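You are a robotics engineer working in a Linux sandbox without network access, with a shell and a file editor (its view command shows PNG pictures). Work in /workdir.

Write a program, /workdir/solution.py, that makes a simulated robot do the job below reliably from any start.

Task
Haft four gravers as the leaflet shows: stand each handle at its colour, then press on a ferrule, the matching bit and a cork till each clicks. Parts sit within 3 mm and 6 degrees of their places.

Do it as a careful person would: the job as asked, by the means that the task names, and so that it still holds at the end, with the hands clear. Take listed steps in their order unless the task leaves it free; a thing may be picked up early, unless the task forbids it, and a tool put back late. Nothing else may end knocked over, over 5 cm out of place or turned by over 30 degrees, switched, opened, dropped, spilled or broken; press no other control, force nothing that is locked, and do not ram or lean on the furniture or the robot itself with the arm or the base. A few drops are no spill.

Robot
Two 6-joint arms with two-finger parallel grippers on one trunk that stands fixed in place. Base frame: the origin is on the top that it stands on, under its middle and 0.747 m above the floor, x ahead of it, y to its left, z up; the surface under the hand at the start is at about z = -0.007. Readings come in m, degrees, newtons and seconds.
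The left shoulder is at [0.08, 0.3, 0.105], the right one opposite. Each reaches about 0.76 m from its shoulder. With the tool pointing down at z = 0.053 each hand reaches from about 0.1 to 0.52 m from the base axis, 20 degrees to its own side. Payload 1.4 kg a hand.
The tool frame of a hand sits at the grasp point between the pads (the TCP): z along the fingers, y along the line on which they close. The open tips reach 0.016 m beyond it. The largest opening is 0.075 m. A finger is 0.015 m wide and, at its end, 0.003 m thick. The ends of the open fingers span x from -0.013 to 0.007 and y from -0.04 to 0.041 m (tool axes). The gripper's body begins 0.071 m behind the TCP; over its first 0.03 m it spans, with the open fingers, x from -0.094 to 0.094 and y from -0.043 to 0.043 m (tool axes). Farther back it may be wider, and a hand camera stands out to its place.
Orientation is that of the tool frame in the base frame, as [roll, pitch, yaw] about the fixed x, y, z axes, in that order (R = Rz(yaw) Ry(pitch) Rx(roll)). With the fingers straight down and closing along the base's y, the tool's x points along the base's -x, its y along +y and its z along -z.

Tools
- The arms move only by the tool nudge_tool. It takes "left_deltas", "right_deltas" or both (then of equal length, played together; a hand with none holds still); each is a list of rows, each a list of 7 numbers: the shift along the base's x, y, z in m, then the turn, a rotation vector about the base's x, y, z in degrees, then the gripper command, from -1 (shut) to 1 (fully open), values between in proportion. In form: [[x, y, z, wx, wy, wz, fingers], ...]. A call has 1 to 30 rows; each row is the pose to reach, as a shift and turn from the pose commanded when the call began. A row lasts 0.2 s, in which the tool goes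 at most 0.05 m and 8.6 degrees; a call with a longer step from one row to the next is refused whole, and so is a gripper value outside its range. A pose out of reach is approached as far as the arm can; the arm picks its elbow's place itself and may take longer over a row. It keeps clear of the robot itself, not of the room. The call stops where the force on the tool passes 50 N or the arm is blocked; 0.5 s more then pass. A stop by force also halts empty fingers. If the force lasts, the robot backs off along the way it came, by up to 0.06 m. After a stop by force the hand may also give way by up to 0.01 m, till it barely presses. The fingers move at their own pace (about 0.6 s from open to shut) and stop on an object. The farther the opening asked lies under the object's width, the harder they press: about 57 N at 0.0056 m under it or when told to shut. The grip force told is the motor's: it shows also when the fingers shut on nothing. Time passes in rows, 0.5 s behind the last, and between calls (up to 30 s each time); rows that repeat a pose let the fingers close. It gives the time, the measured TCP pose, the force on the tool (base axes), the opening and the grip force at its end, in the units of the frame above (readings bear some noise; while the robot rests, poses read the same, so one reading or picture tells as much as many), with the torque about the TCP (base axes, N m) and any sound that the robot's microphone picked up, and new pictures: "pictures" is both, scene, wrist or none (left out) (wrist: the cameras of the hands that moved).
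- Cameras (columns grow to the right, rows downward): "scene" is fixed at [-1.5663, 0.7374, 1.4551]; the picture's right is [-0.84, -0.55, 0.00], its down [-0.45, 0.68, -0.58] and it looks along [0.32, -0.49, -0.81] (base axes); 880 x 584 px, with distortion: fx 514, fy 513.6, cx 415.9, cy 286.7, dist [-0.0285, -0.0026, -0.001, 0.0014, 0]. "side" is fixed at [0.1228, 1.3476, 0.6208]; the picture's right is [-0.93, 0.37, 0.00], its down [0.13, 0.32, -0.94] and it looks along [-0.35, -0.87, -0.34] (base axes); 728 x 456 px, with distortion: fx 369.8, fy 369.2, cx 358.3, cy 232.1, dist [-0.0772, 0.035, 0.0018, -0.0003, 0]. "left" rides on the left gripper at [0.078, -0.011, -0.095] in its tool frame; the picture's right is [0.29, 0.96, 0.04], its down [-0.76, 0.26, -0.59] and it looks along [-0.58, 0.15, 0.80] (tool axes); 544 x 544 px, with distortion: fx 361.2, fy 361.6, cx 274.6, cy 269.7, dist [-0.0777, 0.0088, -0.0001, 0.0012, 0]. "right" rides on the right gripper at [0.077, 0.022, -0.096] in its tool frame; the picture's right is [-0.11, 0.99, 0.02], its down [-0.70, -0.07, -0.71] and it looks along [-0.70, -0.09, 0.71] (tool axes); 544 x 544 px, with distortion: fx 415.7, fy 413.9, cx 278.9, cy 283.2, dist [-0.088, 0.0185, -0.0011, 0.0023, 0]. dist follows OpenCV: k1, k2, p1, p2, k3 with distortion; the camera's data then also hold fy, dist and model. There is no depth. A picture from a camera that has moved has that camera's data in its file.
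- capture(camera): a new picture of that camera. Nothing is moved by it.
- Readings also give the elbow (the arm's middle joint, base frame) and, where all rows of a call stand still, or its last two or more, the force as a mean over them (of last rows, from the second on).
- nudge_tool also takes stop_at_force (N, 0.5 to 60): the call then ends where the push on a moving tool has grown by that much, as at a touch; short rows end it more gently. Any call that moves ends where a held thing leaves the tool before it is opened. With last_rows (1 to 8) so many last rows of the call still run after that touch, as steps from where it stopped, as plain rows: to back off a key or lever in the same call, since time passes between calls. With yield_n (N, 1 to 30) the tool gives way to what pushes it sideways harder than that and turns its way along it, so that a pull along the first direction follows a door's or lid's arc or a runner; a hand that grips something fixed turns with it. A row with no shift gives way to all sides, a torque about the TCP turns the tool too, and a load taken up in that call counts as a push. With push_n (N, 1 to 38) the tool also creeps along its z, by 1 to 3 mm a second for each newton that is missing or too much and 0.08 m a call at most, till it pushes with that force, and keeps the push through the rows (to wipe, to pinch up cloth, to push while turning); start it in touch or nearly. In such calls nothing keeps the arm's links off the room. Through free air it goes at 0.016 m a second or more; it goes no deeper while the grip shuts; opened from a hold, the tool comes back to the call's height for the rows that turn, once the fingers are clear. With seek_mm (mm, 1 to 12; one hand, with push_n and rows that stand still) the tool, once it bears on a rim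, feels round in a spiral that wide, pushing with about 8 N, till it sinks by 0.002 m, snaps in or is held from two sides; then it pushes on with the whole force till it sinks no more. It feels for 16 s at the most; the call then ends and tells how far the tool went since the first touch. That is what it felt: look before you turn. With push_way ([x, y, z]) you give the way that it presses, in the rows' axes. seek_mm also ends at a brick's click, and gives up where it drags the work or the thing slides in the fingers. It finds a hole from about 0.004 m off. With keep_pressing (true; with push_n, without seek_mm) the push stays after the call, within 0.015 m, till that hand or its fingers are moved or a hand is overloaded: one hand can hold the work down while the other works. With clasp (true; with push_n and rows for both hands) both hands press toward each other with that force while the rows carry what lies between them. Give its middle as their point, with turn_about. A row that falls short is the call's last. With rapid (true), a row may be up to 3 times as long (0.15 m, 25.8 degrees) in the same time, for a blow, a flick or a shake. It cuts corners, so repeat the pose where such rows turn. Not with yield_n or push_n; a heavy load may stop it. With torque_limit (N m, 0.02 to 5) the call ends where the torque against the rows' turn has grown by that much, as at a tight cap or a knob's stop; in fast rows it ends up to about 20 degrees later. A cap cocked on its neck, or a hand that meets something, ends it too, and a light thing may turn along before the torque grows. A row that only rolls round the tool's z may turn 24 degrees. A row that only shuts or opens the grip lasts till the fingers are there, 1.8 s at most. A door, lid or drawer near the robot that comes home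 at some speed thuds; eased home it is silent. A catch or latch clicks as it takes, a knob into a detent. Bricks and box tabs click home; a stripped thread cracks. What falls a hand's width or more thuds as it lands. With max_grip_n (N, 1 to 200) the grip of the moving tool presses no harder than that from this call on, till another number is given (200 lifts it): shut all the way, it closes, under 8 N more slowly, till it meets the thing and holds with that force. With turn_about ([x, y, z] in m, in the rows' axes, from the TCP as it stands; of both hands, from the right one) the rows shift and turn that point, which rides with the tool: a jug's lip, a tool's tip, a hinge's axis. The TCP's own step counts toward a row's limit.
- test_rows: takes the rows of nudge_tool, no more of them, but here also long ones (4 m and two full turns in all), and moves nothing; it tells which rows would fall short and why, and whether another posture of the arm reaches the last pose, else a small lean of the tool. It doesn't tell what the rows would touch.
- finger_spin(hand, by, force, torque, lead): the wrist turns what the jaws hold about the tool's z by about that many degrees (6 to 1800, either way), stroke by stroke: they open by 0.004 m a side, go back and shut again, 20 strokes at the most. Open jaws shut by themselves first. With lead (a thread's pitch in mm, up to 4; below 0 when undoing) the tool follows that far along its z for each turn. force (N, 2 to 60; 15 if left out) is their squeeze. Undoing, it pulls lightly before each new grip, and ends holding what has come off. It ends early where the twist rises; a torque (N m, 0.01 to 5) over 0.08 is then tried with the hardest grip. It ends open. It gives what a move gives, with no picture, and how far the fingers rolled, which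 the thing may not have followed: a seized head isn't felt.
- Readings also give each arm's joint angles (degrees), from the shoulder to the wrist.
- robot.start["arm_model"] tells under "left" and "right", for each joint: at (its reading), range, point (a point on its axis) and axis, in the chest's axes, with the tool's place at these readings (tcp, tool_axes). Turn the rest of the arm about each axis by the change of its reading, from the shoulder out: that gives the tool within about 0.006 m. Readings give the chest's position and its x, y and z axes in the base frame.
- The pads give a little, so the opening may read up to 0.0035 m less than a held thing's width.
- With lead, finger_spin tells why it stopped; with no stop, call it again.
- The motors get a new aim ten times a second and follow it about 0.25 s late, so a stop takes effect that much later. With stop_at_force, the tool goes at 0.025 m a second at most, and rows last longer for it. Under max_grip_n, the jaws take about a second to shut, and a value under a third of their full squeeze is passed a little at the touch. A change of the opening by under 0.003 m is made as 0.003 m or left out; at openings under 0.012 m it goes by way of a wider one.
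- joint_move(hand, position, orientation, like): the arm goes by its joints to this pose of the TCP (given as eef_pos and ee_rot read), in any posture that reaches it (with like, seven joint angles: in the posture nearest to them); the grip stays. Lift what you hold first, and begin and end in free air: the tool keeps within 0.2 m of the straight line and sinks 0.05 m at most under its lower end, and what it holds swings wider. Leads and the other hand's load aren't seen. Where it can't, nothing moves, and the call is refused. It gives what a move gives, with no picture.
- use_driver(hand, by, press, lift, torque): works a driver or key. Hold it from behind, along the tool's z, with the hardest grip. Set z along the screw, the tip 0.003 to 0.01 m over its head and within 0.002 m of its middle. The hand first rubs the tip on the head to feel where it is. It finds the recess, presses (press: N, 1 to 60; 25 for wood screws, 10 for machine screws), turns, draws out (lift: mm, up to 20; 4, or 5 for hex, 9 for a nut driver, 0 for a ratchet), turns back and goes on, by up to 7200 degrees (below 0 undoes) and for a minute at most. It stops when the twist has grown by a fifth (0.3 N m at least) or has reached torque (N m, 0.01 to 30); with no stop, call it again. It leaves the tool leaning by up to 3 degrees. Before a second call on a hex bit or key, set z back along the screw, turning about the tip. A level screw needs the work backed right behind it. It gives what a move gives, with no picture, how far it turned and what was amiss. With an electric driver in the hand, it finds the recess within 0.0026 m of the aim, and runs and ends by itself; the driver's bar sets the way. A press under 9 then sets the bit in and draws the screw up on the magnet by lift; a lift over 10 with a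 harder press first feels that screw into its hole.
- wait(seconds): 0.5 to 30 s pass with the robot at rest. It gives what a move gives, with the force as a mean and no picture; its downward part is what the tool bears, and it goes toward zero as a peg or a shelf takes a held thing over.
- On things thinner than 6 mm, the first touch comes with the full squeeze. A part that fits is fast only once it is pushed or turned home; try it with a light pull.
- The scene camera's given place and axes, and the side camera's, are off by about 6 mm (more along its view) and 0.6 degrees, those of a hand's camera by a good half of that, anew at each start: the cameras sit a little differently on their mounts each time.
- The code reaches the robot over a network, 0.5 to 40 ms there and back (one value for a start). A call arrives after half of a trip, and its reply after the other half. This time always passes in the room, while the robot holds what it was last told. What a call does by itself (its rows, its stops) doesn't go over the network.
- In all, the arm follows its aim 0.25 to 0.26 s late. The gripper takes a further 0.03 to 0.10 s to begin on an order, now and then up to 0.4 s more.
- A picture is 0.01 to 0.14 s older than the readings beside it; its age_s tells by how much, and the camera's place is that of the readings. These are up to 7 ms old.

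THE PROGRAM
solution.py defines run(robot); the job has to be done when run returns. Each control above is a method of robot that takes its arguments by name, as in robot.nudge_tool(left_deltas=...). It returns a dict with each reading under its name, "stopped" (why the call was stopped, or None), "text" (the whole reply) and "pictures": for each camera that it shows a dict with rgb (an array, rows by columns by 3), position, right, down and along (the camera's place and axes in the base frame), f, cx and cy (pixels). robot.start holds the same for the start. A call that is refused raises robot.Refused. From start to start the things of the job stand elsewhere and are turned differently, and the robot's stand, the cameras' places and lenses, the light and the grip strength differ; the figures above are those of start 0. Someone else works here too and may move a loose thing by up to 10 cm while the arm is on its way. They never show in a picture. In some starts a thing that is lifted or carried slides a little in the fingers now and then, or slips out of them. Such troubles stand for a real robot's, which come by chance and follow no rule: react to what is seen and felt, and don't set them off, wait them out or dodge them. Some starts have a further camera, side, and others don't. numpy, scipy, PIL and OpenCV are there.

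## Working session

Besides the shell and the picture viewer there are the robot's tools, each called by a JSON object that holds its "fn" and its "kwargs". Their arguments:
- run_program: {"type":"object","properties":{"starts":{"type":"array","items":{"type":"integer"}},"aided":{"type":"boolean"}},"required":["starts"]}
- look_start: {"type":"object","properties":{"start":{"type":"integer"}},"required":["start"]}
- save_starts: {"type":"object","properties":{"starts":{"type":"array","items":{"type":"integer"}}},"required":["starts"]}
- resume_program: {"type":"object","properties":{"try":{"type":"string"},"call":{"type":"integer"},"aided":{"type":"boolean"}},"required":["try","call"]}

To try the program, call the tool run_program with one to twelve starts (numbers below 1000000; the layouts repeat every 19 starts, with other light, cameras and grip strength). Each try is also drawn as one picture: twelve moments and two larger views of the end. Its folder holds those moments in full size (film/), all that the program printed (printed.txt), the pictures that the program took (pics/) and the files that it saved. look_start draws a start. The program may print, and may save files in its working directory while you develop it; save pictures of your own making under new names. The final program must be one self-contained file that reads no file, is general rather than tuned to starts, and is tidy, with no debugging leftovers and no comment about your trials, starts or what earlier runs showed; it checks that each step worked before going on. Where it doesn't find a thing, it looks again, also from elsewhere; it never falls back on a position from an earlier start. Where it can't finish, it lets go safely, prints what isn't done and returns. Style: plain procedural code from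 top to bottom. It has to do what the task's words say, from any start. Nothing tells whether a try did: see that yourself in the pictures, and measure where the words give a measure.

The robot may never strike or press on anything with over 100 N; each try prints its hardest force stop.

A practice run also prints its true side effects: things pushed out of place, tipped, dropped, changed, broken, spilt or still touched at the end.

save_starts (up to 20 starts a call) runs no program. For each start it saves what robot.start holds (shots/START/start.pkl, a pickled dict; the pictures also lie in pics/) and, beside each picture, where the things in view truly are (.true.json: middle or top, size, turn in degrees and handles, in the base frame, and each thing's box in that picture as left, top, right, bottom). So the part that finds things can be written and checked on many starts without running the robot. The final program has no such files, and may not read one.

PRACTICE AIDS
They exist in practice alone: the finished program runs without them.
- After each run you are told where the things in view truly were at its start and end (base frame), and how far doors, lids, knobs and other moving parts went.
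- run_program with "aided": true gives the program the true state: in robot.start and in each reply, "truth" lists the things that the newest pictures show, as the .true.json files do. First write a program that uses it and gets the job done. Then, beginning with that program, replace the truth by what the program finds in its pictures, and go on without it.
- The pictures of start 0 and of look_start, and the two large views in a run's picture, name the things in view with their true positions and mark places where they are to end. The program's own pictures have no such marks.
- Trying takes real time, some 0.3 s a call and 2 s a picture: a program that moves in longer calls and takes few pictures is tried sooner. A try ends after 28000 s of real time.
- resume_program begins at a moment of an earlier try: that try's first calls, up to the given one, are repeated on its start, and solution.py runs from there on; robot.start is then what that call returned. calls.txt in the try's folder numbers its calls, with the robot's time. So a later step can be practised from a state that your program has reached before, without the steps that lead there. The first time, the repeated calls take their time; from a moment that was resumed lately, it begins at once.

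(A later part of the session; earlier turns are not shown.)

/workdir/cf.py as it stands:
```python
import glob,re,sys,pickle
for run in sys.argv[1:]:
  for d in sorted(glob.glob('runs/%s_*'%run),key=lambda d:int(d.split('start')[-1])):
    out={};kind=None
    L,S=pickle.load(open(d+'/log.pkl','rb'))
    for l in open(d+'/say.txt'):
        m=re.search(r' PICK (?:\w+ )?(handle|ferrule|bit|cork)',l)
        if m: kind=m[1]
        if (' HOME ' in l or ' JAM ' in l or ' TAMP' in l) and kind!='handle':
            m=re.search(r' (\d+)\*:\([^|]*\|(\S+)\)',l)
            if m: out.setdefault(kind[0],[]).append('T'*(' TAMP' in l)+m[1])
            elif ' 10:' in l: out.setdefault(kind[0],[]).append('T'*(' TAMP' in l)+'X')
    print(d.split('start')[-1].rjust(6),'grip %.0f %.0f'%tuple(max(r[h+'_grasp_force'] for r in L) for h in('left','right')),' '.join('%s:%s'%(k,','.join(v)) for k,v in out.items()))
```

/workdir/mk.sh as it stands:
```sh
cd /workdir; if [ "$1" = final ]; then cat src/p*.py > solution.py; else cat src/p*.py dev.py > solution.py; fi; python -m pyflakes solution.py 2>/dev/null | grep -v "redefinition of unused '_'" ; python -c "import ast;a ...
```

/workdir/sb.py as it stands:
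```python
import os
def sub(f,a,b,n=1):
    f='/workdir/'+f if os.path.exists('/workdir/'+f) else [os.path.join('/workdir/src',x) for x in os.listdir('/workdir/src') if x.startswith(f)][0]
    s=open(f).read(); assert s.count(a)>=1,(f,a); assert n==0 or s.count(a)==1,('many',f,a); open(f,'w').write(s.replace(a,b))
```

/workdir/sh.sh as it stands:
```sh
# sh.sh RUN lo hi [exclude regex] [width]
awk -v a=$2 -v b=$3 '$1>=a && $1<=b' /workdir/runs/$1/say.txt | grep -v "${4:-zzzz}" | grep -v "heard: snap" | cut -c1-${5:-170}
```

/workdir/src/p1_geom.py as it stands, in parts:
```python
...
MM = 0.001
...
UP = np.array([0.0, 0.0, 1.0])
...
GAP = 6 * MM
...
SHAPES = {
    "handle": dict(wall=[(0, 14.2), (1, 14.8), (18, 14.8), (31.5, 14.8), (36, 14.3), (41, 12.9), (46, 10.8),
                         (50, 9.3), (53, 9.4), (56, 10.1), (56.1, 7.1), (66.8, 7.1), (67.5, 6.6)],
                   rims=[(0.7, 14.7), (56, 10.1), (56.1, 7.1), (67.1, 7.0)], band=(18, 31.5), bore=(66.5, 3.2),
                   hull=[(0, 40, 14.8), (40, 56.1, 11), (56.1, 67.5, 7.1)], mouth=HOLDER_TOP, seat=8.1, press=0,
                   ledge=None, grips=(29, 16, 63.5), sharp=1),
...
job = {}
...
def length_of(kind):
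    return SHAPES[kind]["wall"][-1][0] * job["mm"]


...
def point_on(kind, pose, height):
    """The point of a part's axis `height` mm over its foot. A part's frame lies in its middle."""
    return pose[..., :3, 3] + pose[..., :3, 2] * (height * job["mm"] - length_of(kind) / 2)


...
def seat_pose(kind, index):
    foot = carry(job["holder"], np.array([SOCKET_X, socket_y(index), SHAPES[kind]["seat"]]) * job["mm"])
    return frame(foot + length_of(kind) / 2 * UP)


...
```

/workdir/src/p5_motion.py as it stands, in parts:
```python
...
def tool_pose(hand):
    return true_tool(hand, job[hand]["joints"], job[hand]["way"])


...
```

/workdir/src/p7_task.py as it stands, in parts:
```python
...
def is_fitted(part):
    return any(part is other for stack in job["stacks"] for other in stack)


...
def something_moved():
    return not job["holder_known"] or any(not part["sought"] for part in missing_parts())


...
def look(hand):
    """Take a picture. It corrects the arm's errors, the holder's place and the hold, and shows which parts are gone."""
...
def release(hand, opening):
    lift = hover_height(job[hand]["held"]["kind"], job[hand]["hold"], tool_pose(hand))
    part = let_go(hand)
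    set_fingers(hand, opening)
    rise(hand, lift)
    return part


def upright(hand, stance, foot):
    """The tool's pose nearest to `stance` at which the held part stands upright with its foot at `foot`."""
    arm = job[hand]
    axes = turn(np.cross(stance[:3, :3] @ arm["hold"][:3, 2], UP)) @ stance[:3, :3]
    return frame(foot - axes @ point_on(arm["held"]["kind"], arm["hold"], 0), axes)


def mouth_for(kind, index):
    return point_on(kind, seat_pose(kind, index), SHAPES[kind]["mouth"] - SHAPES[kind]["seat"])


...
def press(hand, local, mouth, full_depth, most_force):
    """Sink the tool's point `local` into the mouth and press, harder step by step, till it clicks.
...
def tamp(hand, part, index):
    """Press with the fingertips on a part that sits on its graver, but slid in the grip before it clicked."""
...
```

{"fn": "run_program", "kwargs": {"starts": [18,32,16,7]}}

```text
start 18: the program ran to its end; ended at 4017 s after 2799 calls; force stops 0; side effects: none; picture: runs/013_start18/film.png
truly, at the start (base frame, m): red banded handle middle [0.281, 0.217, 0.035], turned -76.0 degrees; blue banded handle middle [0.132, 0.147, 0.024], turned -110.0 degrees; green banded handle middle [0.22, 0.143, 0.035], turned 123.0 degrees; yellow banded handle middle [0.341, 0.193, 0.035], turned -23.0 degrees; red banded bit middle [0.27, -0.173, 0.05], turned -13.0 degrees; cork guard middle [0.311, 0.162, 0.01], turned 131.0 degrees; blue banded bit middle [0.321, -0.161, 0.05], turned 6.0 degrees; cork guard middle [0.372, 0.072, 0.014], turned -76.0 degrees; green banded bit middle [0.371, -0.149, 0.05], turned -96.0 degrees; cork guard middle [0.413, 0.062, -0.001], turned 27.0 degrees; yellow banded bit middle [0.421, -0.136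, 0.05], turned -119.0 degrees; cork guard middle [0.416, -0.174, 0.01], turned 107.0 degrees; iron hafting holder middle [0.301, 0.028, 0.015], turned -76.0 degrees; graver parts board middle [0.301, 0.028, 0.007], turned -76.0 degrees; graver leaflet middle [0.572, 0.012, 0.124], turned -73.0 degrees; red tape gun middle [0.448, -0.333, -0.238], turned 15.0 degrees
truly, at the end (base frame, m): red banded handle middle [0.289, 0.094, 0.043], turned -91.0 degrees; blue banded handle middle [0.302, 0.043, 0.043], turned -142.0 degrees; green banded handle middle [0.315, -0.007, 0.043], turned -136.0 degrees; yellow banded handle middle [0.327, -0.057, 0.043], turned -20.0 degrees; brass ferrule middle [0.289, 0.094, 0.07], turned -162.0 degrees; red banded bit middle [0.271, -0.175, 0.05], turned -13.0 degrees; cork guard middle [0.314, 0.159, 0.01], turned -21.0 degrees; brass ferrule middle [0.302, 0.043, 0.07], turned -48.0 degrees; blue banded bit middle [0.321, -0.163, 0.05], turned 6.0 degrees; cork guard middle [0.373, 0.07, 0.014], turned -76.0 degrees; green banded bit middle [0.371, -0.151, 0.05], turned -96.0 degrees; cork guard middle [0.399, -0.074, 0.01], turned 3.0 degrees; brass ferrule middle [0.315, -0.007, 0.071], turned 176.0 degrees; yellow banded bit middle [0.422, -0.138, 0.05], turned -119.0 degrees; iron hafting holder middle [0.304, 0.018, 0.015], turned -76.0 degrees; label feeder middle [0.228, 0.391, -0.229], turned -76.0 degrees
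Not fitted: ferrule, ferrule, red bit, blue bit, green bit, yellow bit, cork, cork, cork, cork

start 32: the program ran to its end; ended at 4134 s after 2984 calls; force stops 0; side effects: none; picture: runs/013_start32/film.png
truly, at the start (base frame, m): red banded handle middle [0.337, 0.072, 0.043], turned -97.0 degrees; blue banded handle middle [0.284, 0.047, 0.043], turned -53.0 degrees; green banded handle middle [0.388, 0.066, 0.043], turned -97.0 degrees; yellow banded handle middle [0.232, 0.063, 0.043], turned 111.0 degrees; red banded bit middle [0.187, -0.284, 0.058], turned 99.0 degrees; blue banded bit middle [0.34, -0.303, 0.058], turned -97.0 degrees; cork guard middle [0.364, 0.035, 0.018], turned 164.0 degrees; green banded bit middle [0.289, -0.297, 0.058], turned 77.0 degrees; cork guard middle [0.39, -0.237, 0.012], turned -30.0 degrees; yellow banded bit middle [0.238, -0.29, 0.058], turned 52.0 degrees; cork guard middle [0.429, -0.222, 0.008], turned -155.0 degrees; graver leaflet middle [0.56, -0.144, 0.132], turned -97.0 degrees; graver parts board middle [0.288, -0.109, 0.015], turned -97.0 degrees; iron hafting holder middle [0.288, -0.109, 0.023], turned -97.0 degrees; label feeder middle [0.351, 0.256, -0.221], turned -97.0 degrees; red bell box middle [0.471, 0.291, -0.221], turned -97.0 degrees
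truly, at the end (base frame, m): red banded handle middle [0.302, -0.033, 0.051], turned -126.0 degrees; blue banded handle middle [0.296, -0.083, 0.051], turned -72.0 degrees; green banded handle middle [0.289, -0.134, 0.051], turned -127.0 degrees; yellow banded handle middle [0.283, -0.185, 0.051], turned 86.0 degrees; brass ferrule middle [0.296, -0.083, 0.079], turned 29.0 degrees; red banded bit middle [0.188, -0.283, 0.058], turned 99.0 degrees; cork guard middle [0.324, 0.031, 0.018], turned 156.0 degrees; brass ferrule middle [0.289, -0.134, 0.078], turned 91.0 degrees; blue banded bit middle [0.34, -0.303, 0.058], turned -97.0 degrees; cork guard middle [0.364, 0.035, 0.018], turned 164.0 degrees; green banded bit middle [0.289, -0.297, 0.058], turned 77.0 degrees; cork guard middle [0.391, -0.235, 0.012], turned -31.0 degrees; yellow banded bit middle [0.239, -0.29, 0.058], turned 52.0 degrees; cork guard middle [0.429, -0.222, 0.008], turned -155.0 degrees; graver parts board middle [0.288, -0.109, 0.015], turned -97.0 degrees; iron hafting holder middle [0.288, -0.108, 0.023], turned -97.0 degrees
Not fitted: ferrule, ferrule, red bit, blue bit, green bit, yellow bit, cork, cork, cork, cork

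start 16: the program ran to its end; ended at 2200 s after 1288 calls; force stops 0; side effects: none; picture: runs/013_start16/film.png
truly, at the start (base frame, m): red banded handle middle [0.371, 0.218, 0.039], turned -93.0 degrees; blue banded handle middle [0.323, 0.161, 0.039], turned -57.0 degrees; green banded handle middle [0.426, 0.215, 0.039], turned -93.0 degrees; yellow banded handle middle [0.273, 0.162, 0.039], turned 122.0 degrees; red banded bit middle [0.362, -0.165, 0.054], turned 122.0 degrees; cork guard middle [0.387, 0.167, 0.012], turned -115.0 degrees; blue banded bit middle [0.298, -0.18, 0.055], turned 65.0 degrees; cork guard middle [0.44, 0.157, 0.012], turned -148.0 degrees; green banded bit middle [0.408, -0.185, 0.055], turned 99.0 degrees; cork guard middle [0.47, -0.006, 0.0], turned -28.0 degrees; yellow banded bit middle [0.243, -0.177, 0.055], turned 43.0 degrees; cork guard middle [0.458, -0.17, 0.0], turned 68.0 degrees; iron hafting holder middle [0.335, 0.019, 0.017], turned -93.0 degrees; graver parts board middle [0.335, 0.019, 0.008], turned -93.0 degrees; graver leaflet middle [0.601, -0.014, 0.124], turned -90.0 degrees; label feeder middle [0.367, 0.388, -0.229], turned -93.0 degrees
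truly, at the end (base frame, m): red banded handle middle [0.344, 0.1, 0.047], turned -165.0 degrees; blue banded handle middle [0.341, 0.046, 0.047], turned -77.0 degrees; green banded handle middle [0.338, -0.009, 0.047], turned -94.0 degrees; yellow banded handle middle [0.336, -0.064, 0.047], turned 94.0 degrees; brass ferrule middle [0.494, 0.091, 0.001], turned -47.0 degrees; red banded bit middle [0.367, -0.114, 0.009], turned 179.0 degrees; cork guard middle [0.388, 0.166, 0.012], turned -115.0 degrees; brass ferrule middle [0.344, 0.1, 0.075], turned -105.0 degrees; blue banded bit middle [0.298, -0.18, 0.055], turned 65.0 degrees; cork guard middle [0.44, 0.157, 0.012], turned -148.0 degrees; brass ferrule middle [0.341, 0.046, 0.075], turned -47.0 degrees; green banded bit middle [0.408, -0.185, 0.055], turned 99.0 degrees; cork guard middle [0.47, -0.006, 0.0], turned -28.0 degrees; brass ferrule middle [0.339, -0.009, 0.077], turned -78.0 degrees; yellow banded bit middle [0.243, -0.177, 0.055], turned 43.0 degrees; cork guard middle [0.458, -0.17, 0.0], turned 68.0 degrees
Not fitted: ferrule, ferrule, red bit, blue bit, green bit, yellow bit, cork, cork, cork, cork

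start 7: the program ran to its end; ended at 1981 s after 1060 calls; force stops 0; side effects: none; picture: runs/013_start7/film.png
truly, at the start (base frame, m): red banded handle middle [0.298, 0.14, 0.039], turned -76.0 degrees; blue banded handle middle [0.228, 0.083, 0.039], turned 9.0 degrees; green banded handle middle [0.349, 0.153, 0.039], turned -76.0 degrees; yellow banded handle middle [0.247, 0.127, 0.039], turned -76.0 degrees; red banded bit middle [0.342, -0.24, 0.054], turned -76.0 degrees; cork guard middle [0.378, 0.114, 0.013], turned 173.0 degrees; brass ferrule middle [0.24, -0.044, 0.011], turned -76.0 degrees; blue banded bit middle [0.443, -0.215, 0.054], turned -38.0 degrees; cork guard middle [0.332, 0.097, 0.013], turned -122.0 degrees; brass ferrule middle [0.253, -0.094, 0.011], turned -76.0 degrees; green banded bit middle [0.291, -0.253, 0.054], turned -137.0 degrees; cork guard middle [0.479, -0.177, 0.002], turned -155.0 degrees; brass ferrule middle [0.266, -0.145, 0.011], turned -76.0 degrees; yellow banded bit middle [0.392, -0.228, 0.054], turned 15.0 degrees; cork guard middle [0.471, -0.015, 0.002], turned 109.0 degrees; graver parts board middle [0.32, -0.05, 0.01], turned -76.0 degrees
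truly, at the end (base frame, m): red banded handle middle [0.305, 0.027, 0.046], turned -120.0 degrees; blue banded handle middle [0.317, -0.023, 0.046], turned 42.0 degrees; green banded handle middle [0.235, -0.02, 0.02], turned 174.0 degrees; yellow banded handle middle [0.344, -0.124, 0.046], turned -122.0 degrees; brass ferrule middle [0.317, -0.023, 0.074], turned -72.0 degrees; red banded bit middle [0.342, -0.24, 0.054], turned -76.0 degrees; cork guard middle [0.377, 0.113, 0.013], turned -105.0 degrees; brass ferrule middle [0.305, 0.027, 0.074], turned -136.0 degrees; blue banded bit middle [0.443, -0.214, 0.054], turned -38.0 degrees; cork guard middle [0.334, 0.096, 0.013], turned -15.0 degrees; brass ferrule middle [0.344, -0.124, 0.074], turned 173.0 degrees; green banded bit middle [0.234, 0.042, 0.013], turned -180.0 degrees; cork guard middle [0.479, -0.177, 0.002], turned -155.0 degrees; brass ferrule middle [0.234, 0.007, 0.017], turned 9.0 degrees; yellow banded bit middle [0.344, -0.124, 0.108], turned 1.0 degrees; cork guard middle [0.471, -0.015, 0.002], turned 109.0 degrees
Not fitted: green handle, ferrule, red bit, blue bit, green bit, yellow bit, cork, cork, cork, cork
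```

```bash
cd /workdir && python cf.py 013; grep -h "TAMP" runs/013_start18/say.txt | head -5 | cut -c1-520; grep -h "TAMP" runs/013_start7/say.txt | head -5 | cut -c1-520
```

```text
     7 grip 54 54 f:T22,T22,T22,T22
    16 grip 60 60 f:TX,TX,T18,T18
    18 grip 54 53 f:T10,T3,TX
    32 grip 52 52 f:T22,TX,T26
196  TAMP tilt [ 1.  -1.2] trim:(0.4 -0.5 6.8|-0) low:(-0.4 0.3 -1.5|-0) 1:(-0.4 0.3 -2.3|6) 0:(-0.2 0.1 -1.6|3)
207  TAMP tilt [ 2.2 -2.2] trim:(0.6 -0.3 5.6|-0) low:(0.3 0.1 -2.0|2) 1:(0.3 0.2 -2.4|6) 0:(0.4 0.1 -1.8|2)
255  TAMP tilt [ 0.5 -0.8] trim:(0.2 -0.4 5.0|-0) low:(-0.3 0.3 -1.9|5) 1:(-0.5 0.3 -2.6|6) 1:(-0.5 0.3 -2.5|6) 2:(-0.5 0.3 -2.5|5) 0:(-0.4 0.2 -1.9|3)
266  TAMP tilt [ 1.2 -1.6] trim:(0.3 -0.5 5.4|-1) low:(-0.0 0.0 -1.4|0) 1:(-0.0 0.1 -1.6|6) 0:(-0.0 0.1 -1.3|3)
306  TAMP tilt [ 0.1 -0.4] trim:(0.3 -0.4 5.8|-0) low:(0.2 -0.1 -1.7|3) 1:(0.4 -0.3 -1.8|4) 0:(0.5 -0.8 -0.7|-1)
162  TAMP tilt [ 0.8 -1.3] trim:(0.2 -0.1 6.1|0) low:(0.2 0.0 -1.9|-0) 1:(0.4 -0.2 -2.2|3) 0:(0.2 -0.0 -2.1|1)
175  TAMP tilt [ 0.9 -1.7] trim:(0.1 0.1 5.7|1) low:(-0.3 0.3 -2.3|2) 1:(-0.2 0.0 -2.7|3) 1:(-0.2 -0.0 -2.5|4) 0:(-0.1 -0.0 -2.1|1)
211  TAMP tilt [ 0.6 -1.3] trim:(0.1 -0.4 5.8|-0) low:(-0.2 -0.0 -2.5|5) 1:(-0.0 -0.2 -2.5|3) 1:(-0.2 -0.0 -2.5|3) 0:(-0.1 -0.1 -2.4|2)
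230  TAMP tilt [ 0.7 -1.8] trim:(-0.3 0.2 5.5|-0) low:(-0.2 0.5 -2.4|2) 1:(-0.2 0.5 -2.5|4) 1:(-0.2 0.5 -2.4|3) 0:(-0.2 0.5 -2.4|3)
275  TAMP tilt [0.4 0.4] trim:(0.5 -0.6 6.5|1) low:(1.0 -1.2 0.8|1) 1:(1.5 -1.6 -1.2|2) 0:(1.2 -1.5 -0.7|0)
```

```bash
cd /workdir && grep -h "TAMP" runs/013_start{7,16,18,32}/say.txt | grep " 10:" | sed 's/ 2:.* 10:/ 10:/; s/ 26:.* 42:/ 42:/' | cut -c1-400; grep -n "green bit" runs/013_start7/say.txt | head -8 | cut -c1-150
```

```text
341  TAMP tilt [0.6 0.3] trim:(-0.0 -0.1 4.5|0) low:(-0.4 -0.1 -2.5|1) 1:(-0.3 -0.0 -2.8|5) 1:(-0.2 -0.0 -2.8|4) 10:(-0.4 0.7 -4.0|12) 14:(-0.8 0.7 -4.8|16) 18:(-1.6 0.8 -5.7|20) 22*:(-1.7 1.0 -6.6|22) 9:(-1.2 0.9 -5.4|12) 2:(-1.0 1.1 -4.5|7) 0:(-0.4 1.1 -3.7|0)
414  TAMP tilt [0.9 1.1] trim:(-0.1 0.2 4.8|0) low:(-0.3 -0.1 -1.3|1) 1:(0.1 0.2 -3.0|4) 1:(0.1 0.2 -2.8|2) 10:(-0.8 0.6 -4.2|10) 14:(-1.1 0.2 -4.9|16) 18:(-1.8 0.4 -5.9|18) 22*:(-1.8 0.9 -6.9|22) 9:(-1.5 1.0 -5.2|11) 2:(-1.2 1.3 -4.3|7) 0:(-1.0 1.2 -3.5|2)
477  TAMP tilt [1.6 1.2] trim:(-0.1 0.0 6.3|-1) low:(-0.3 -0.2 -1.8|0) 1:(-0.1 0.0 -2.7|4) 1:(-0.0 0.1 -2.5|3) 10:(0.1 0.4 -3.9|12) 14:(-0.3 0.9 -4.5|14) 18:(-0.7 0.5 -5.5|20) 22*:(-0.7 0.8 -6.6|22) 9:(-0.8 1.5 -4.9|13) 2:(-0.7 1.5 -4.2|7) 0:(-0.4 1.2 -3.2|1)
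672  TAMP tilt [0.9 1.4] trim:(-0.0 0.2 4.9|-1) low:(-0.2 0.3 -2.8|5) 1:(-0.1 0.3 -3.0|4) 1:(0.3 0.8 -2.6|3) 10:(-0.7 0.7 -4.1|11) 14:(-1.3 0.9 -5.1|12) 18:(-1.8 0.9 -5.8|16) 22*:(-2.3 0.9 -7.1|20) 9:(-1.9 1.1 -5.5|11) 2:(-1.3 0.5 -4.5|4) 0:(-1.0 0.3 -4.1|1)
294  TAMP tilt [ 1.1 -0.5] trim:(0.4 -0.1 6.0|0) low:(0.1 0.1 -2.4|3) 1:(0.2 0.1 -2.6|4) 1:(0.1 0.1 -2.6|4) 10:(-0.4 0.1 -3.8|13) 14:(-0.6 -0.1 -4.2|14) 18:(-2.2 -0.6 -5.9|17) 22:(-3.5 -1.2 -7.2|23) 42:(-4.4 -0.8 -24.1|38) 17:(-1.2 -0.9 -18.2|24) 4:(-0.4 -0.7 -16.2|9) 0:(0.1 -0.4 -15.2|3)
325  TAMP tilt [4.7 0.6] trim:(-0.3 -0.0 6.5|-1) low:(-0.5 0.2 -2.3|0) 1:(-1.3 0.8 -5.2|1) 1:(-1.9 1.2 -7.4|1) 10:(-1.3 0.9 -15.7|12) 14:(-1.5 1.0 -16.2|14) 18:(-1.5 1.1 -16.6|20) 22:(-1.5 1.1 -17.0|23) 42:(-3.2 1.9 -24.0|42) 17:(-1.4 0.7 -17.6|21) 4:(-1.3 0.7 -15.8|8) 0:(-0.7 0.3 -14.6|0)
376  TAMP tilt [ 0.3 -0.6] trim:(0.2 0.2 6.7|-0) low:(0.1 0.4 -1.5|0) 1:(0.0 0.1 -2.5|4) 1:(0.0 0.1 -2.5|4) 10:(-0.7 -0.3 -3.9|9) 14:(-1.1 -0.4 -4.9|15) 18*:(-1.7 -0.2 -6.2|17) 7:(-1.2 -0.6 -5.2|10) 2:(-1.1 -0.7 -4.3|6) 0:(-0.7 -0.5 -4.1|2)
1277  TAMP tilt [ 0. -0.] trim:(-0.1 -0.1 9.1|-1) low:(0.1 -0.1 -1.4|-1) 1:(0.2 -0.3 -2.6|4) 1:(0.2 -0.3 -2.6|4) 10:(-0.0 -0.3 -4.0|11) 14:(-0.3 -0.3 -4.8|13) 18*:(-0.6 -0.5 -5.9|18) 7:(-0.5 -0.8 -4.8|10) 2:(-0.1 -0.8 -4.0|6) 0:(-0.1 -0.8 -3.1|1)
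2040  TAMP tilt [ 0.2 -0.9] trim:(-0.2 0.2 2.7|-1) low:(-0.4 0.6 -1.9|2) 1:(-0.6 0.8 -2.8|4) 1:(-0.5 0.8 -2.6|2) 10:(-0.3 -0.2 -5.2|10) 14:(-0.0 -0.7 -5.9|14) 18:(-0.3 -0.7 -7.2|17) 22:(-0.7 -1.6 -8.9|22) 42:(-2.4 -3.8 -17.0|39) 17:(-1.0 -5.6 -8.3|21) 4:(0.1 -4.0 -4.4|5) 0:(-0.4 -1.9 -2.3|1)
1081  TAMP tilt [0.3 0.7] trim:(-0.1 0.2 7.2|0) low:(-0.4 -0.2 -2.1|1) 1:(-0.5 -0.3 -2.6|6) 1:(-0.6 -0.3 -2.5|5) 10:(-1.1 -0.1 -3.3|12) 14:(-1.2 -0.0 -3.8|16) 18:(-1.6 0.1 -4.4|19) 22*:(-1.7 0.7 -5.6|24) 9:(-1.2 0.7 -4.7|13) 2:(-1.2 0.6 -3.9|7) 0:(-0.7 0.7 -3.4|2)
1370  TAMP tilt [1.4 0.8] trim:(-0.2 0.3 6.4|-0) low:(-0.6 -0.2 -2.2|0) 1:(-0.3 0.3 -2.8|5) 1:(-0.4 0.2 -2.7|5) 10:(-0.4 0.2 -4.0|12) 14:(-0.4 0.2 -4.7|15) 18:(-0.2 0.2 -5.3|19) 22:(-0.5 -0.2 -6.6|23) 42:(0.5 0.8 -12.4|41) 17:(2.6 2.3 -6.1|24) 4:(2.3 1.5 -3.5|6) 0:(1.6 0.4 -2.2|1)
1648  TAMP tilt [1.  1.2] trim:(-0.1 0.0 7.3|0) low:(-0.4 -0.5 -2.1|1) 1:(-0.4 -0.5 -2.7|4) 1:(-0.4 -0.5 -2.5|4) 10:(-1.9 0.4 -5.5|15) 3:(-1.4 0.6 -4.3|7) 0:(-1.1 0.8 -3.4|-0)
12:30   found green bit [ -78 -189   48] [ 287. -259.   58.] [0. 0. 1.] 
514:847 PICK green bit [ -78 -189   48] right cost 0.8 phi 12 z(13,12) y-0.0 [ 8.8 21. ] t 1442.8 plan 4s
516:849    fit measure_loose green bit 141 170 [-0.1 -0.1  0.1  0.4  0.4 -0.1]
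561:910 LOSE green bit [ -61 -120   87]
562:910 SEARCH ['green bit'] True
570:914  find 2 views 8s missing ['ferrule', 'green bit']
571:914    fit find_on_gravers green bit 0 0 [0. 0. 0. 0. 0. 0.]
572:914    fit find_on_gravers green bit 27 139 [-0.4 -0.3 -1.3 -0.8  0.2  0. ]
```

```bash
cd /workdir && sh sh.sh 013_start7 760 912 "look r\|look l\|fit find_on\|hold \[" 200 | cut -c1-200 | head -70
```

```text
764   found ferrule [-100 -122    9] [ 250. -199.   20.] [0.9 0.4 0. ] 
764  find 2 views 4s missing []
764 PICK ferrule [-100 -122    9] right cost 10.8 phi 120 z(24,31) y0.0 [18.2  9.8] t 1219.3 plan 9s
767    fit measure_loose ferrule 31 64 [ 1.4  0.5  0.1  0.  -0.1 -0.3]
774    weak yellow bit [ -66 -118    8] 33 202
774 LOSE yellow bit [ -66 -118    8]
774  picked 0.0173 [-0.8 -0.   0.1 -0.3  3.5  0.2]
774  goal None cost 9.4 phi 123 z(-65,25) y0.0
784 LOSE ferrule [ -69 -123   13]
785 SEARCH ['ferrule', 'yellow bit'] True
788    weak yellow handle [  5 -77  41] 34 204
788 LOSE yellow handle [  5 -77  41]
790   found yellow handle [ -57 -141   13] [ 297. -207.   24.] [-0.7  0.7 -0.1] 
790   found ferrule [ -77 -102    9] [ 268. -174.   19.] [ 0.8  0.6 -0.2] 
790  find 2 views 4s missing ['yellow bit']
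792    weak ferrule [ -77 -102    9] 20 60
792  find 3 views 0s missing ['yellow bit']
794  find 4 views 0s missing ['yellow bit']
797  find 5 views 1s missing ['yellow bit']
800  find 6 views 1s missing ['yellow bit']
802    weak ferrule [ -77 -102    9] 18 52
802  find 7 views 1s missing ['yellow bit']
805  find 8 views 1s missing ['yellow bit']
805 PICK yellow handle [ -57 -141   13] right cost 6.3 phi 60 z(-28,40) y-0.0 [29.  10.8] t 1345.0 plan 3s
809    weak ferrule [ -77 -102    9] 18 59
809    fit measure_loose yellow handle 123 204 [-0.2  0.3 -0.1 -0.2 -0.1  1.2]
815  picked 0.0278 [ 0.3  0.   0.6  0.6 -0.9  1. ]
815  goal 3 cost 3.2 phi 59 z(16,59) y-0.0
832  HOME tilt [0.2 0.3] trim:(0.9 1.4 7.6|-1) low:(-0.5 0.0 -3.5|-0) 1:(-0.7 -0.0 -9.0|-1) 1:(-0.6 -0.1 -15.6|0) 2:(-1.0 0.2 -16.6|2) 3:(-1.1 0.4 -17.0|3) 0:(0.2 1.2 -15.9|-0)
835 PICK ferrule [ -77 -102    9] right cost 8.4 phi 144 z(39,41) y-0.0 [18.2  7.3] t 1401.2 plan 7s
837    weak ferrule [ -77 -102    9] 11 65
837 LOSE ferrule [ -77 -102    9]
837  PICK FAILED 0.0298 
837 SEARCH ['ferrule', 'yellow bit'] True
841  find 2 views 0s missing ['ferrule', 'yellow bit']
843  find 3 views 1s missing ['ferrule', 'yellow bit']
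845  find 4 views 1s missing ['ferrule', 'yellow bit']
847  find 5 views 1s missing ['ferrule', 'yellow bit']
847 PICK green bit [ -78 -189   48] right cost 0.8 phi 12 z(13,12) y-0.0 [ 8.8 21. ] t 1442.8 plan 4s
849    fit measure_loose green bit 141 170 [-0.1 -0.1  0.1  0.4  0.4 -0.1]
855  picked 0.0072 [ 0.6  0.1  0.1  0.1 -1.7 -0. ]
855  goal 2 cost 0.8 phi 10 z(30,10) y0.0
857    fit graver_top green handle 119 173 [ 0.  -0.1 -0.   0.2 -0.3  0. ]
860    fit graver_top green handle 107 161 [ 0.  -0.2 -0.   0.1 -0.4  0. ]
874  JAM tilt [0.1 0.2] trim:(-1.3 -0.9 4.2|-0) low:(-1.5 -1.0 -2.9|-1) 1:(0.0 0.1 -5.7|2) 1:(-0.0 0.0 -7.4|3) 2:(-0.3 0.0 -11.9|4) 3:(0.2 0.1 -13.7|7) 0:(0.1 0.1 -13.2|2)
877    weak ferrule [  5 -26  68] 33 89
877    fit graver_top green handle 35 163 [ 0.  -0.5  0.  -0.   0.   0. ]
878 SEARCH [] False
882  find 2 views 0s missing []
882  goal 2 cost 1.0 phi 9 z(60,9) y0.0
884    weak ferrule [  5 -26  68] 35 96
884    fit graver_top green handle 35 171 [ 0.1 -0.6 -0.   0.1  0.  -0. ]
885 SEARCH [] False
889  find 2 views 0s missing []
889  goal 2 cost 1.6 phi 7 z(1,7) y0.0
891    fit graver_top green handle 39 169 [-0.2 -0.3  0.  -0.1  0.1 -0. ]
892 SEARCH [] False
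897  find 2 views 0s missing []
897  goal None cost 11.3 phi 7 z(-17,7) y-0.0
910 LOSE green bit [ -61 -120   87]
910 SEARCH ['green bit'] True
912    weak ferrule [  5 -26  68] 21 97
912 LOSE ferrule [  5 -26  68]
```

```bash
cd /workdir && sh sh.sh 013_start7 140 760 "look r\|look l\|fit \|hold \[\| find \|goal\|picked\|weak" 100 | sed 's/tilt.*//' | cut -c1-90 | awk '{printf "%s; ", $0} END{print ""}' | sed 's/  */ /g' | cut -c1-4200
```

```text
151 HOME ; 162 TAMP ; 175 TAMP ; 177 PICK ferrule [-76 78 6] left cost 3.8 phi 12 z(-56,12) y0.0 [18.2 6.9] t 315.3 pla; 195 HOME ; 211 TAMP ; 230 TAMP ; 232 PICK ferrule [-76 -78 6] left cost 4.4 phi 24 z(-59,25) y-0.0 [18.2 6.4] t 390.9 pl; 257 HOME ; 275 TAMP ; 291 TAMP ; 293 PICK ferrule [-76 -26 6] left cost 5.8 phi 36 z(-73,35) y-0.0 [18.2 6.9] t 473.9 pl; 295 LOSE blue bit [ 78 -189 48]; 295 PICK FAILED 0.0298 ; 295 SEARCH ['blue bit'] True; 301 found blue bit [ 78 -189 48] [ 439. -223. 59.] [-0. 0. 1.] ; 301 PICK ferrule [-76 -26 6] right cost 3.3 phi 12 z(85,13) y0.0 [18.2 6.4] t 504.7 pla; 320 HOME ; 341 TAMP ; 343 PICK ferrule [ 4 26 68] right cost 6.0 phi 12 z(60,12) y0.0 [18.2 6.9] t 570.4 plan 2; 360 JAM ; 366 JAM ; 376 HOME ; 390 TAMP ; 414 TAMP ; 416 PICK ferrule [ 4 -26 68] right cost 6.2 phi 12 z(-30,12) y0.0 [18.2 6.9] t 670.8 pl; 432 JAM ; 438 JAM ; 446 HOME ; 458 TAMP ; 477 TAMP ; 479 PICK ferrule [ 5 78 68] right cost 6.2 phi 12 z(75,12) y-0.0 [18.2 6.9] t 761.8 plan ; 501 HOME ; 511 TAMP ; 523 TAMP ; 525 PICK ferrule [ 5 78 68] right cost 6.5 phi 12 z(15,12) y0.0 [18.2 6.9] t 829.7 plan 1; 541 JAM ; 553 JAM ; 565 HOME ; 576 TAMP ; 594 TAMP ; 596 PICK ferrule [ 5 78 68] right cost 6.3 phi 12 z(15,12) y0.0 [18.2 6.9] t 920.3 plan 1; 619 JAM ; 629 JAM ; 639 HOME ; 652 TAMP ; 672 TAMP ; 674 PICK yellow bit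 [ 26 -189 48] right cost 0.7 phi 12 z(14,11) y-0.0 [ 8.8 21. ] t 10; 696 JAM ; 706 JAM ; 715 JAM ; 718 SEARCH [] False; 725 SEARCH [] False; 733 SEARCH [] False; 746 LOSE yellow bit [ -69 -122 45]; 747 SEARCH ['yellow bit'] True; 751 LOSE ferrule [ 5 -78 68]; 751 found ferrule [-147 -129 -4] [ 206. -216. 7.] [ 0.9 0.4 -0. ] ; 751 found yellow bit [ -66 -118 8] [ 282. -186. 18.] [ 0.9 0.4 -0. ] ; 751 PICK ferrule [-147 -129 -4] right cost 11.7 phi 84 z(-154,8) y0.0 [18.2 10.8] t 1176; 759 LOSE ferrule [-146 -133 -4]; 759 PICK FAILED 0.0305 ; 759 SEARCH ['ferrule'] True; 
```

```bash
cd /workdir && cat > /tmp/ed.py <<'E'
import sys; sys.path.insert(0,'/workdir')
from sb import sub
sub('p7','''    Tells whether it went all the way down. What bears on a rim is not forced.
''','''    What bears on a rim is not forced. Gives the depth that was reached.
''')
sub('p7','''    return job[hand]["held"] is held and (job["clicks"] > clicks or depth > full_depth - 3 * MM)
''','''    return depth


def press_in(hand, mouth):
    """Press the held part in. Tells whether it clicked, or is at least in so far that it may be let go."""
    arm, kind, clicks = job[hand], job[hand]["held"]["kind"], job["clicks"]
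    full_depth = (SHAPES[kind]["mouth"] - SHAPES[kind]["seat"]) * job["mm"]
    depth = press(hand, point_on(kind, arm["hold"], 0), mouth, full_depth, SHAPES[kind]["press"])
    if kind == "handle":
        return arm["held"] and depth > full_depth - 3 * MM
    if arm["held"] and job["clicks"] == clicks and depth > 5 * MM:
        look(hand)
        offset = point_on(kind, tool_pose(hand) @ arm["hold"], 0) - mouth
        return arm["held"] and offset[2] < -5 * MM and np.linalg.norm(offset[:2]) < 4 * MM
    return arm["held"] and job["clicks"] > clicks
''')
sub('p7','''            if press(hand, point_on(kind, arm["hold"], 0), mouth + along * away + across * np.cross(UP, away),
                     (shape["mouth"] - shape["seat"]) * job["mm"], shape["press"]):
''','''            if press_in(hand, mouth + along * away + across * np.cross(UP, away)):
''')
sub('p7','''    """Tells whether the held part could be brought all the way down on the goal's graver."""
    arm, index, stance = job[hand], goal["index"], goal["tool"]
    kind, shape = arm["held"]["kind"], SHAPES[arm["held"]["kind"]]
''','''    """Tells whether the held part could be brought onto the goal's graver."""
    arm, index, stance = job[hand], goal["index"], goal["tool"]
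''')
sub('p7','upright(hand, stance, mouth_for(kind, index) + 20','upright(hand, stance, mouth_for(arm["held"]["kind"], index) + 20')
sub('p7','''    over_ledge = (shape["seat"] + height - shape["mouth"]) * job["mm"] * UP + 4 * MM * UP
''','''    over_ledge = ((shape["seat"] + height - shape["mouth"]) * job["mm"] + GAP) * UP
''')
sub('p7','top + over_ledge, 4 * MM, shape','top + over_ledge, GAP, shape')
sub('p7','''            part = release(hand, goal["opening"])
            part["pose"] = seat_pose(part["kind"], goal["index"])
            for _ in range(2):
                if part["kind"] != "handle" and job["clicks"] == clicks and not something_moved():
                    tamp(hand, part, goal["index"])
            if part["kind"] == "handle" or job["clicks"] > clicks:
                part["home"] = goal["index"]
                job["stacks"][goal["index"]].append(part)
            look(hand)
            return is_fitted(part)
''','''            return leave_on_graver(hand, goal, clicks)
''')
sub('p7','''def put_down(''','''def leave_on_graver(hand, goal, clicks):
    """Let go of the part, see to it that it has clicked since that count, and check that it stays.

    A ferrule that will not click is loose and gets fitted anew; a bit or a cork sticks too tightly for that.
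    """
    part, index = release(hand, goal["opening"]), goal["index"]
    kind = part["kind"]
    part["pose"] = seat_pose(kind, index)
    for _ in range(3):
        if kind != "handle" and job["clicks"] == clicks and not something_moved():
            tamp(hand, kind, index)
    part["home"] = index if kind == "handle" or job["clicks"] > clicks else None
    if part["pose"] is not None and (part["home"] == index or kind != "ferrule"):
        job["stacks"][index].append(part)
    look(hand)
    return is_fitted(part)


def put_down(''')
sub('p7','''def tamp(hand, part, index):''','''def tamp(hand, kind, index):''')
sub('p7','''    shape, axes = SHAPES[part["kind"]], tool_pose(hand)[:3, :3]''','''    shape, axes = SHAPES[kind], tool_pose(hand)[:3, :3]''')
sub('p7','''(GAP + length_of(part["kind"]) - height''','''(GAP + length_of(kind) - height''')
sub('p7','''if not is_fitted(part)]
    print("Not fitted: "''','''if not is_fitted(part) or part["home"] is None]
    print("Not home: "''')
sub('p1','ledge=(11, 15.8)','ledge=(11, 15)')
E
python /tmp/ed.py; sh mk.sh; grep -n "Not fitted" *.py | grep -v solution
```

```text
2004 solution.py
```

{"fn": "run_program", "kwargs": {"starts": [18,16]}}

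```text
start 18: the program ran to its end; ended at 2548 s after 1149 calls; force stops 0; side effects: none; picture: runs/014_start18/film.png
truly, at the start (base frame, m): red banded handle middle [0.281, 0.217, 0.035], turned -76.0 degrees; blue banded handle middle [0.132, 0.147, 0.024], turned -110.0 degrees; green banded handle middle [0.22, 0.143, 0.035], turned 123.0 degrees; yellow banded handle middle [0.341, 0.193, 0.035], turned -23.0 degrees; red banded bit middle [0.27, -0.173, 0.05], turned -13.0 degrees; cork guard middle [0.311, 0.162, 0.01], turned 131.0 degrees; blue banded bit middle [0.321, -0.161, 0.05], turned 6.0 degrees; cork guard middle [0.372, 0.072, 0.014], turned -76.0 degrees; green banded bit middle [0.371, -0.149, 0.05], turned -96.0 degrees; cork guard middle [0.413, 0.062, -0.001], turned 27.0 degrees; yellow banded bit middle [0.421, -0.136, 0.05], turned -119.0 degrees; cork guard middle [0.416, -0.174, 0.01], turned 107.0 degrees; iron hafting holder middle [0.301, 0.028, 0.015], turned -76.0 degrees; graver parts board middle [0.301, 0.028, 0.007], turned -76.0 degrees; graver leaflet middle [0.572, 0.012, 0.124], turned -73.0 degrees; red tape gun middle [0.448, -0.333, -0.238], turned 15.0 degrees
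truly, at the end (base frame, m): red banded handle middle [0.287, 0.103, 0.043], turned -107.0 degrees; blue banded handle middle [0.299, 0.051, 0.044], turned -148.0 degrees; green banded handle middle [0.311, 0.001, 0.044], turned 92.0 degrees; yellow banded handle middle [0.326, -0.049, 0.044], turned -55.0 degrees; blue banded bit middle [0.294, 0.025, 0.11], turned -32.0 degrees; green banded bit middle [0.292, -0.02, 0.11], turned -139.0 degrees; yellow banded bit middle [0.338, -0.072, 0.111], turned 60.0 degrees; iron hafting holder middle [0.301, 0.027, 0.015], turned -76.0 degrees; label feeder middle [0.228, 0.391, -0.229], turned -76.0 degrees; graver parts board middle [0.301, 0.027, 0.007], turned -76.0 degrees; order board middle [0.295, 0.407, -0.273], turned -76.0 degrees
truly, parts that move: brown carton back bottom flap turns from 90 (shut) to 0 (open) degrees: 0 at the start, 0 to 0 on the way, 0 at the end
Not home: red bit, blue bit, green bit, yellow bit, cork, cork, cork, cork

start 16: the program ran to its end; ended at 2459 s after 1362 calls; force stops 0; side effects: hg cork1 was dropped, not set down; picture: runs/014_start16/film.png
truly, at the start (base frame, m): red banded handle middle [0.37, 0.211, 0.037], turned -93.0 degrees; blue banded handle middle [0.318, 0.157, 0.037], turned -49.0 degrees; green banded handle middle [0.423, 0.209, 0.037], turned -93.0 degrees; yellow banded handle middle [0.273, 0.162, 0.037], turned 122.0 degrees; red banded bit middle [0.299, -0.173, 0.053], turned -93.0 degrees; cork guard middle [0.388, 0.169, 0.011], turned -26.0 degrees; blue banded bit middle [0.353, -0.176, 0.053], turned 65.0 degrees; cork guard middle [0.443, 0.159, 0.011], turned -69.0 degrees; green banded bit middle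 [0.406, -0.178, 0.053], turned 99.0 degrees; cork guard middle [0.463, -0.03, 0.003], turned -2.0 degrees; yellow banded bit middle [0.246, -0.171, 0.053], turned 43.0 degrees; cork guard middle [0.458, -0.17, 0.0], turned -112.0 degrees; iron hafting holder middle [0.335, 0.019, 0.016], turned -93.0 degrees; graver parts board middle [0.335, 0.019, 0.008], turned -93.0 degrees; graver leaflet middle [0.601, -0.014, 0.124], turned -90.0 degrees; label feeder middle [0.367, 0.388, -0.229], turned -93.0 degrees
truly, at the end (base frame, m): red banded handle middle [0.344, 0.099, 0.045], turned -114.0 degrees; blue banded handle middle [0.342, 0.046, 0.045], turned -77.0 degrees; green banded handle middle [0.34, -0.007, 0.045], turned -128.0 degrees; yellow banded handle middle [0.338, -0.061, 0.045], turned 94.0 degrees; red banded bit middle [0.347, 0.099, 0.112], turned -50.0 degrees; cork guard middle [0.319, 0.194, 0.011], turned -138.0 degrees; blue banded bit middle [0.345, 0.049, 0.117], turned 81.0 degrees; cork guard middle [0.245, 0.041, 0.015], turned 17.0 degrees; green banded bit middle [0.343, -0.008, 0.114], turned 109.0 degrees; cork guard middle [0.463, -0.03, 0.003], turned -2.0 degrees; iron hafting holder middle [0.336, 0.02, 0.016], turned -92.0 degrees; graver parts board middle [0.335, 0.019, 0.008], turned -93.0 degrees; label feeder middle [0.367, 0.388, -0.229], turned -93.0 degrees
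Not home: red bit, blue bit, green bit, yellow bit, cork, cork, cork, cork
```

```bash
cd /workdir && python cf.py 014; n=$(grep -m1 "PICK [a-z]* bit" runs/014_start18/say.txt | cut -d' ' -f1); sh sh.sh 014_start18 $n $((n+85)) "look r\|look l\|hold \[" 420; grep "EARLY\|NO PLAN" -A1 runs/014_start1[68]/say.txt | cut -c1-150
```

```text
    16 grip 60 60 f:T18,T22,T18,TX,T22 c:TX
    18 grip 54 54 f:T10,T6,T14,T18 b:TX,TX
353 PICK red bit [ -78 -189   48] left cost 1.9 phi 24 z(-60,24) y0.0 [ 8.6 15.1] t 566.0 plan 5s
355    fit measure_loose red bit 140 170 [-0.1 -0.1  0.1  0.6  0.1 -0. ]
362  picked 0.0073 [-1.5  0.1 -1.7  0.3 -0.7 -0.2]
362  goal 0 cost 1.0 phi 23 z(-104,23) y0.0
364    fit graver_top red handle 131 171 [-0.1  0.4 -0.  -0.3 -0.1  0. ]
366    fit graver_top red handle 127 174 [-0.1  0.1 -0.  -0.2  0.  -0. ]
372  HOME tilt [ 0.3 -0.4] trim:(0.5 -0.0 4.4|0) low:(-0.3 0.7 -3.5|-1) 1:(-0.2 0.7 -5.8|4) 1:(0.0 0.7 -6.3|6) 2:(0.5 0.4 -7.4|6) 3:(0.2 0.4 -7.7|6) 0:(0.4 0.1 -7.1|1)
377    fit graver_top red handle 69 76 [ 0.1  0.3 -0.  -0.2 -0.1  0. ]
379    fit graver_top red handle 69 77 [ 0.2  0.3 -0.  -0.2 -0.   0. ]
392  TAMP tilt [ 0.2 -0. ] trim:(-0.5 0.1 8.0|2) low:(2.2 -3.9 6.4|6) 1:(0.6 -3.1 7.1|4) 0:(-0.3 -1.2 7.7|0)
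395    weak red bit [  5  78 101] 36 172
395 LOSE red bit [  5  78 101]
395    weak ferrule [ 5 78 68] 24 74
395    fit graver_top red handle 12 67 [ 0.2  0.1 -0.  -0.   0.  -0. ]
396 SEARCH ['red bit'] False
400  find 2 views 10s missing ['red bit']
400    fit find_on_gravers red bit 42 338 [ 0.4 -0.7  0.7 -0.7 -1.2  0. ]
400    fit find_on_gravers red bit 76 328 [ 0.2  0.7 -0.5  0.6  0.1 -0. ]
400    fit find_on_gravers red bit 0 0 [0. 0. 0. 0. 0. 0.]
400    fit find_on_gravers red bit 0 0 [0. 0. 0. 0. 0. 0.]
402    weak ferrule [ 5 78 68] 5 65
402 LOSE ferrule [ 5 78 68]
402  find 3 views 16s missing ['ferrule', 'red bit']
402    fit find_on_gravers ferrule 15 160 [-0.3  0.3 -0.9 -0.  -0.   0. ]
402    fit find_on_gravers red bit 113 514 [ 0.9 -0.  -1.1  0.3 -3.1 -0. ]
402    fit find_on_gravers red bit 59 171 [-1.1 -0.6  1.3  0.5 -1.4  0. ]
402    fit find_on_gravers red bit 36 170 [-0.8 -0.4  0.9 -0.  -1.  -0. ]
404    weak red handle [ 5 78 41] 31 150
404 LOSE red handle [ 5 78 41]
404   found red handle [-49  92  34] [223. 107.  36.] [-0. -0.  1.] 
404  find 4 views 16s missing ['ferrule', 'red bit']
404    fit find_on_gravers red bit 131 684 [ 0.6 -0.   0.2 -1.2 -2.8 -0. ]
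404    fit find_on_gravers red bit 74 322 [-1.  -0.9  1.  -0.1 -1.6  0. ]
404    fit find_on_gravers red bit 33 170 [-0.8 -0.4  0.9  0.  -0.9  0. ]
406    weak red handle [-49  92  34] 52 152
406  find 5 views 16s missing ['ferrule', 'red bit']
406    fit find_on_gravers red bit 163 827 [ 0.8 -0.1  0.1 -1.2 -2.8 -0. ]
406    fit find_on_gravers red bit 68 318 [-0.8 -0.8  2.2  0.3 -1.8 -0. ]
406    fit find_on_gravers red bit 35 170 [-0.8 -0.4  0.9 -0.2 -1.1 -0. ]
409    weak red handle [-49  92  34] 57 249
409 LOSE red handle [-49  92  34]
409   found red handle [-49  92  33] [223. 107.  35.] [-0. -0.  1.] 
409  find 6 views 24s missing ['ferrule', 'red bit']
409    fit find_on_gravers red bit 173 819 [ 0.7 -0.2  0.2 -1.6 -2.6 -0. ]
409    fit find_on_gravers red bit 73 318 [-0.8 -0.7  2.1  0.3 -1.9 -0. ]
409    fit find_on_gravers red bit 35 170 [-0.7 -0.4  0.9 -0.1 -1.  -0. ]
411  find 7 views 19s missing ['ferrule', 'red bit']
411    fit find_on_gravers red bit 185 817 [ 0.9  1.1 -0.7  0.6 -3.1 -0. ]
411    fit find_on_gravers red bit 94 475 [-0.8 -0.7  1.  -0.1 -1.8 -0. ]
411    fit find_on_gravers red bit 38 170 [-0.8 -0.4  0.7 -0.2 -1.2 -0. ]
413  find 8 views 20s missing ['ferrule', 'red bit']
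413    fit find_on_gravers red bit 185 817 [ 0.8  1.1 -0.7  0.7 -3.2 -0. ]
413    fit find_on_gravers red bit 93 475 [-0.8 -0.7  1.  -0.1 -1.8 -0. ]
413    fit find_on_gravers red bit 34 170 [-0.7 -0.4  0.7 -0.2 -1.  -0. ]
413 PICK red handle [-49  92  33] left cost 1.3 phi 12 z(16,12) y-0.0 [28.9 10.2] t 783.5 plan 4s
416    weak red handle [-49  92  33] 30 253
416 LOSE red handle [-49  92  33]
416  PICK FAILED 0.0409 
416 SEARCH ['red handle', 'ferrule', 'red bit'] True
421  find 2 views 2s missing ['red handle', 'ferrule', 'red bit']
421    fit find_on_gravers red handle 75 383 [ 0.9 -0.2  0.8  0.3  0.7  0. ]
421    fit find_on_gravers red bit 38 258 [-0.6 -0.8  1.4 -1.2  0.6  0. ]
421    fit find_on_gravers red bit 63 321 [ 0.4  0.2 -1.8  0.3  0.5 -0. ]
421    fit find_on_gravers red bit 20 104 [ 0.   0.3 -1.8  0.3  0.1 -0. ]
424   found red handle [-51  83  33] [224.  97.  35.] [ 0. -0.  1.] 
424  find 3 views 4s missing ['ferrule', 'red bit']
424    fit find_on_gravers red bit 95 439 [-1.4  1.2  1.1  1.8  1.7  0. ]
424    fit find_on_gravers red bit 77 416 [ 0.1  0.4 -2.3  1.   1.4 -0. ]
424    fit find_on_gravers red bit 20 103 [-0.   0.3 -1.9  0.5  0.1  0. ]
427  find 4 views 1s missing ['ferrule', 'red bit']
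427    fit find_on_gravers red bit 105 438 [-1.4  1.2  1.1  1.7  1.7 -0. ]
427    fit find_on_gravers red bit 70 423 [ 0.2  0.5 -1.6  1.   1.2 -0. ]
427    fit find_on_gravers red bit 19 104 [ 0.   0.3 -1.8  0.4  0.  -0. ]
429  find 5 views 1s missing ['ferrule', 'red bit']
429    fit find_on_gravers red bit 114 601 [-2.  -0.9  2.3 -0.   1.2 -0. ]
429    fit find_on_gravers red bit 82 514 [ 0.9  0.3 -2.5 -1.1  1.5  0. ]
429    fit find_on_gravers red bit 39 191 [ 1.2  0.6 -1.7  0.3 -0.7  0. ]
432  find 6 views 1s missing ['ferrule', 'red bit']
432    fit find_on_gravers red bit 113 602 [-0.6 -0.2  2.7 -0.  -1.5  0. ]
432    fit find_on_gravers red bit 85 615 [ 0.9  0.4 -2.4 -0.9  1.5 -0. ]
432    fit find_on_gravers red bit 39 191 [ 0.9  0.5 -2.   0.3 -0.7  0. ]
434  find 7 views 2s missing ['ferrule', 'red bit']
434    fit find_on_gravers red bit 143 718 [-0.1  0.3  2.3  1.6 -1.7  0. ]
434    fit find_on_gravers red bit 100 668 [ 0.6  0.1 -2.4 -0.5  1.6 -0. ]
434    fit find_on_gravers red bit 37 189 [ 0.9  0.5 -1.8  0.3 -0.3  0. ]
437  find 8 views 2s missing ['ferrule', 'red bit']
437    fit find_on_gravers red bit 127 711 [ 0.5 -0.2  0.2 -1.4 -3.5 -0. ]
437    fit find_on_gravers red bit 123 718 [ 0.3 -0.3  0.1 -0.5 -3.3 -0. ]
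437    fit find_on_gravers red bit 82 342 [ 1.2  0.2 -1.6  1.  -2.2  0. ]
437 PICK red handle [-51  83  33] left cost 1.2 phi 12 z(-15,12) y0.0 [28.9 10.2] t 888.8 plan 0s
runs/014_start18/say.txt:30 EARLY
runs/014_start18/say.txt-30 PICK cork [118   7  -4] right cost 10.3 phi -117 z(19,30) y-1.0 [22.6  8. ] t 57.3 plan 17s
```

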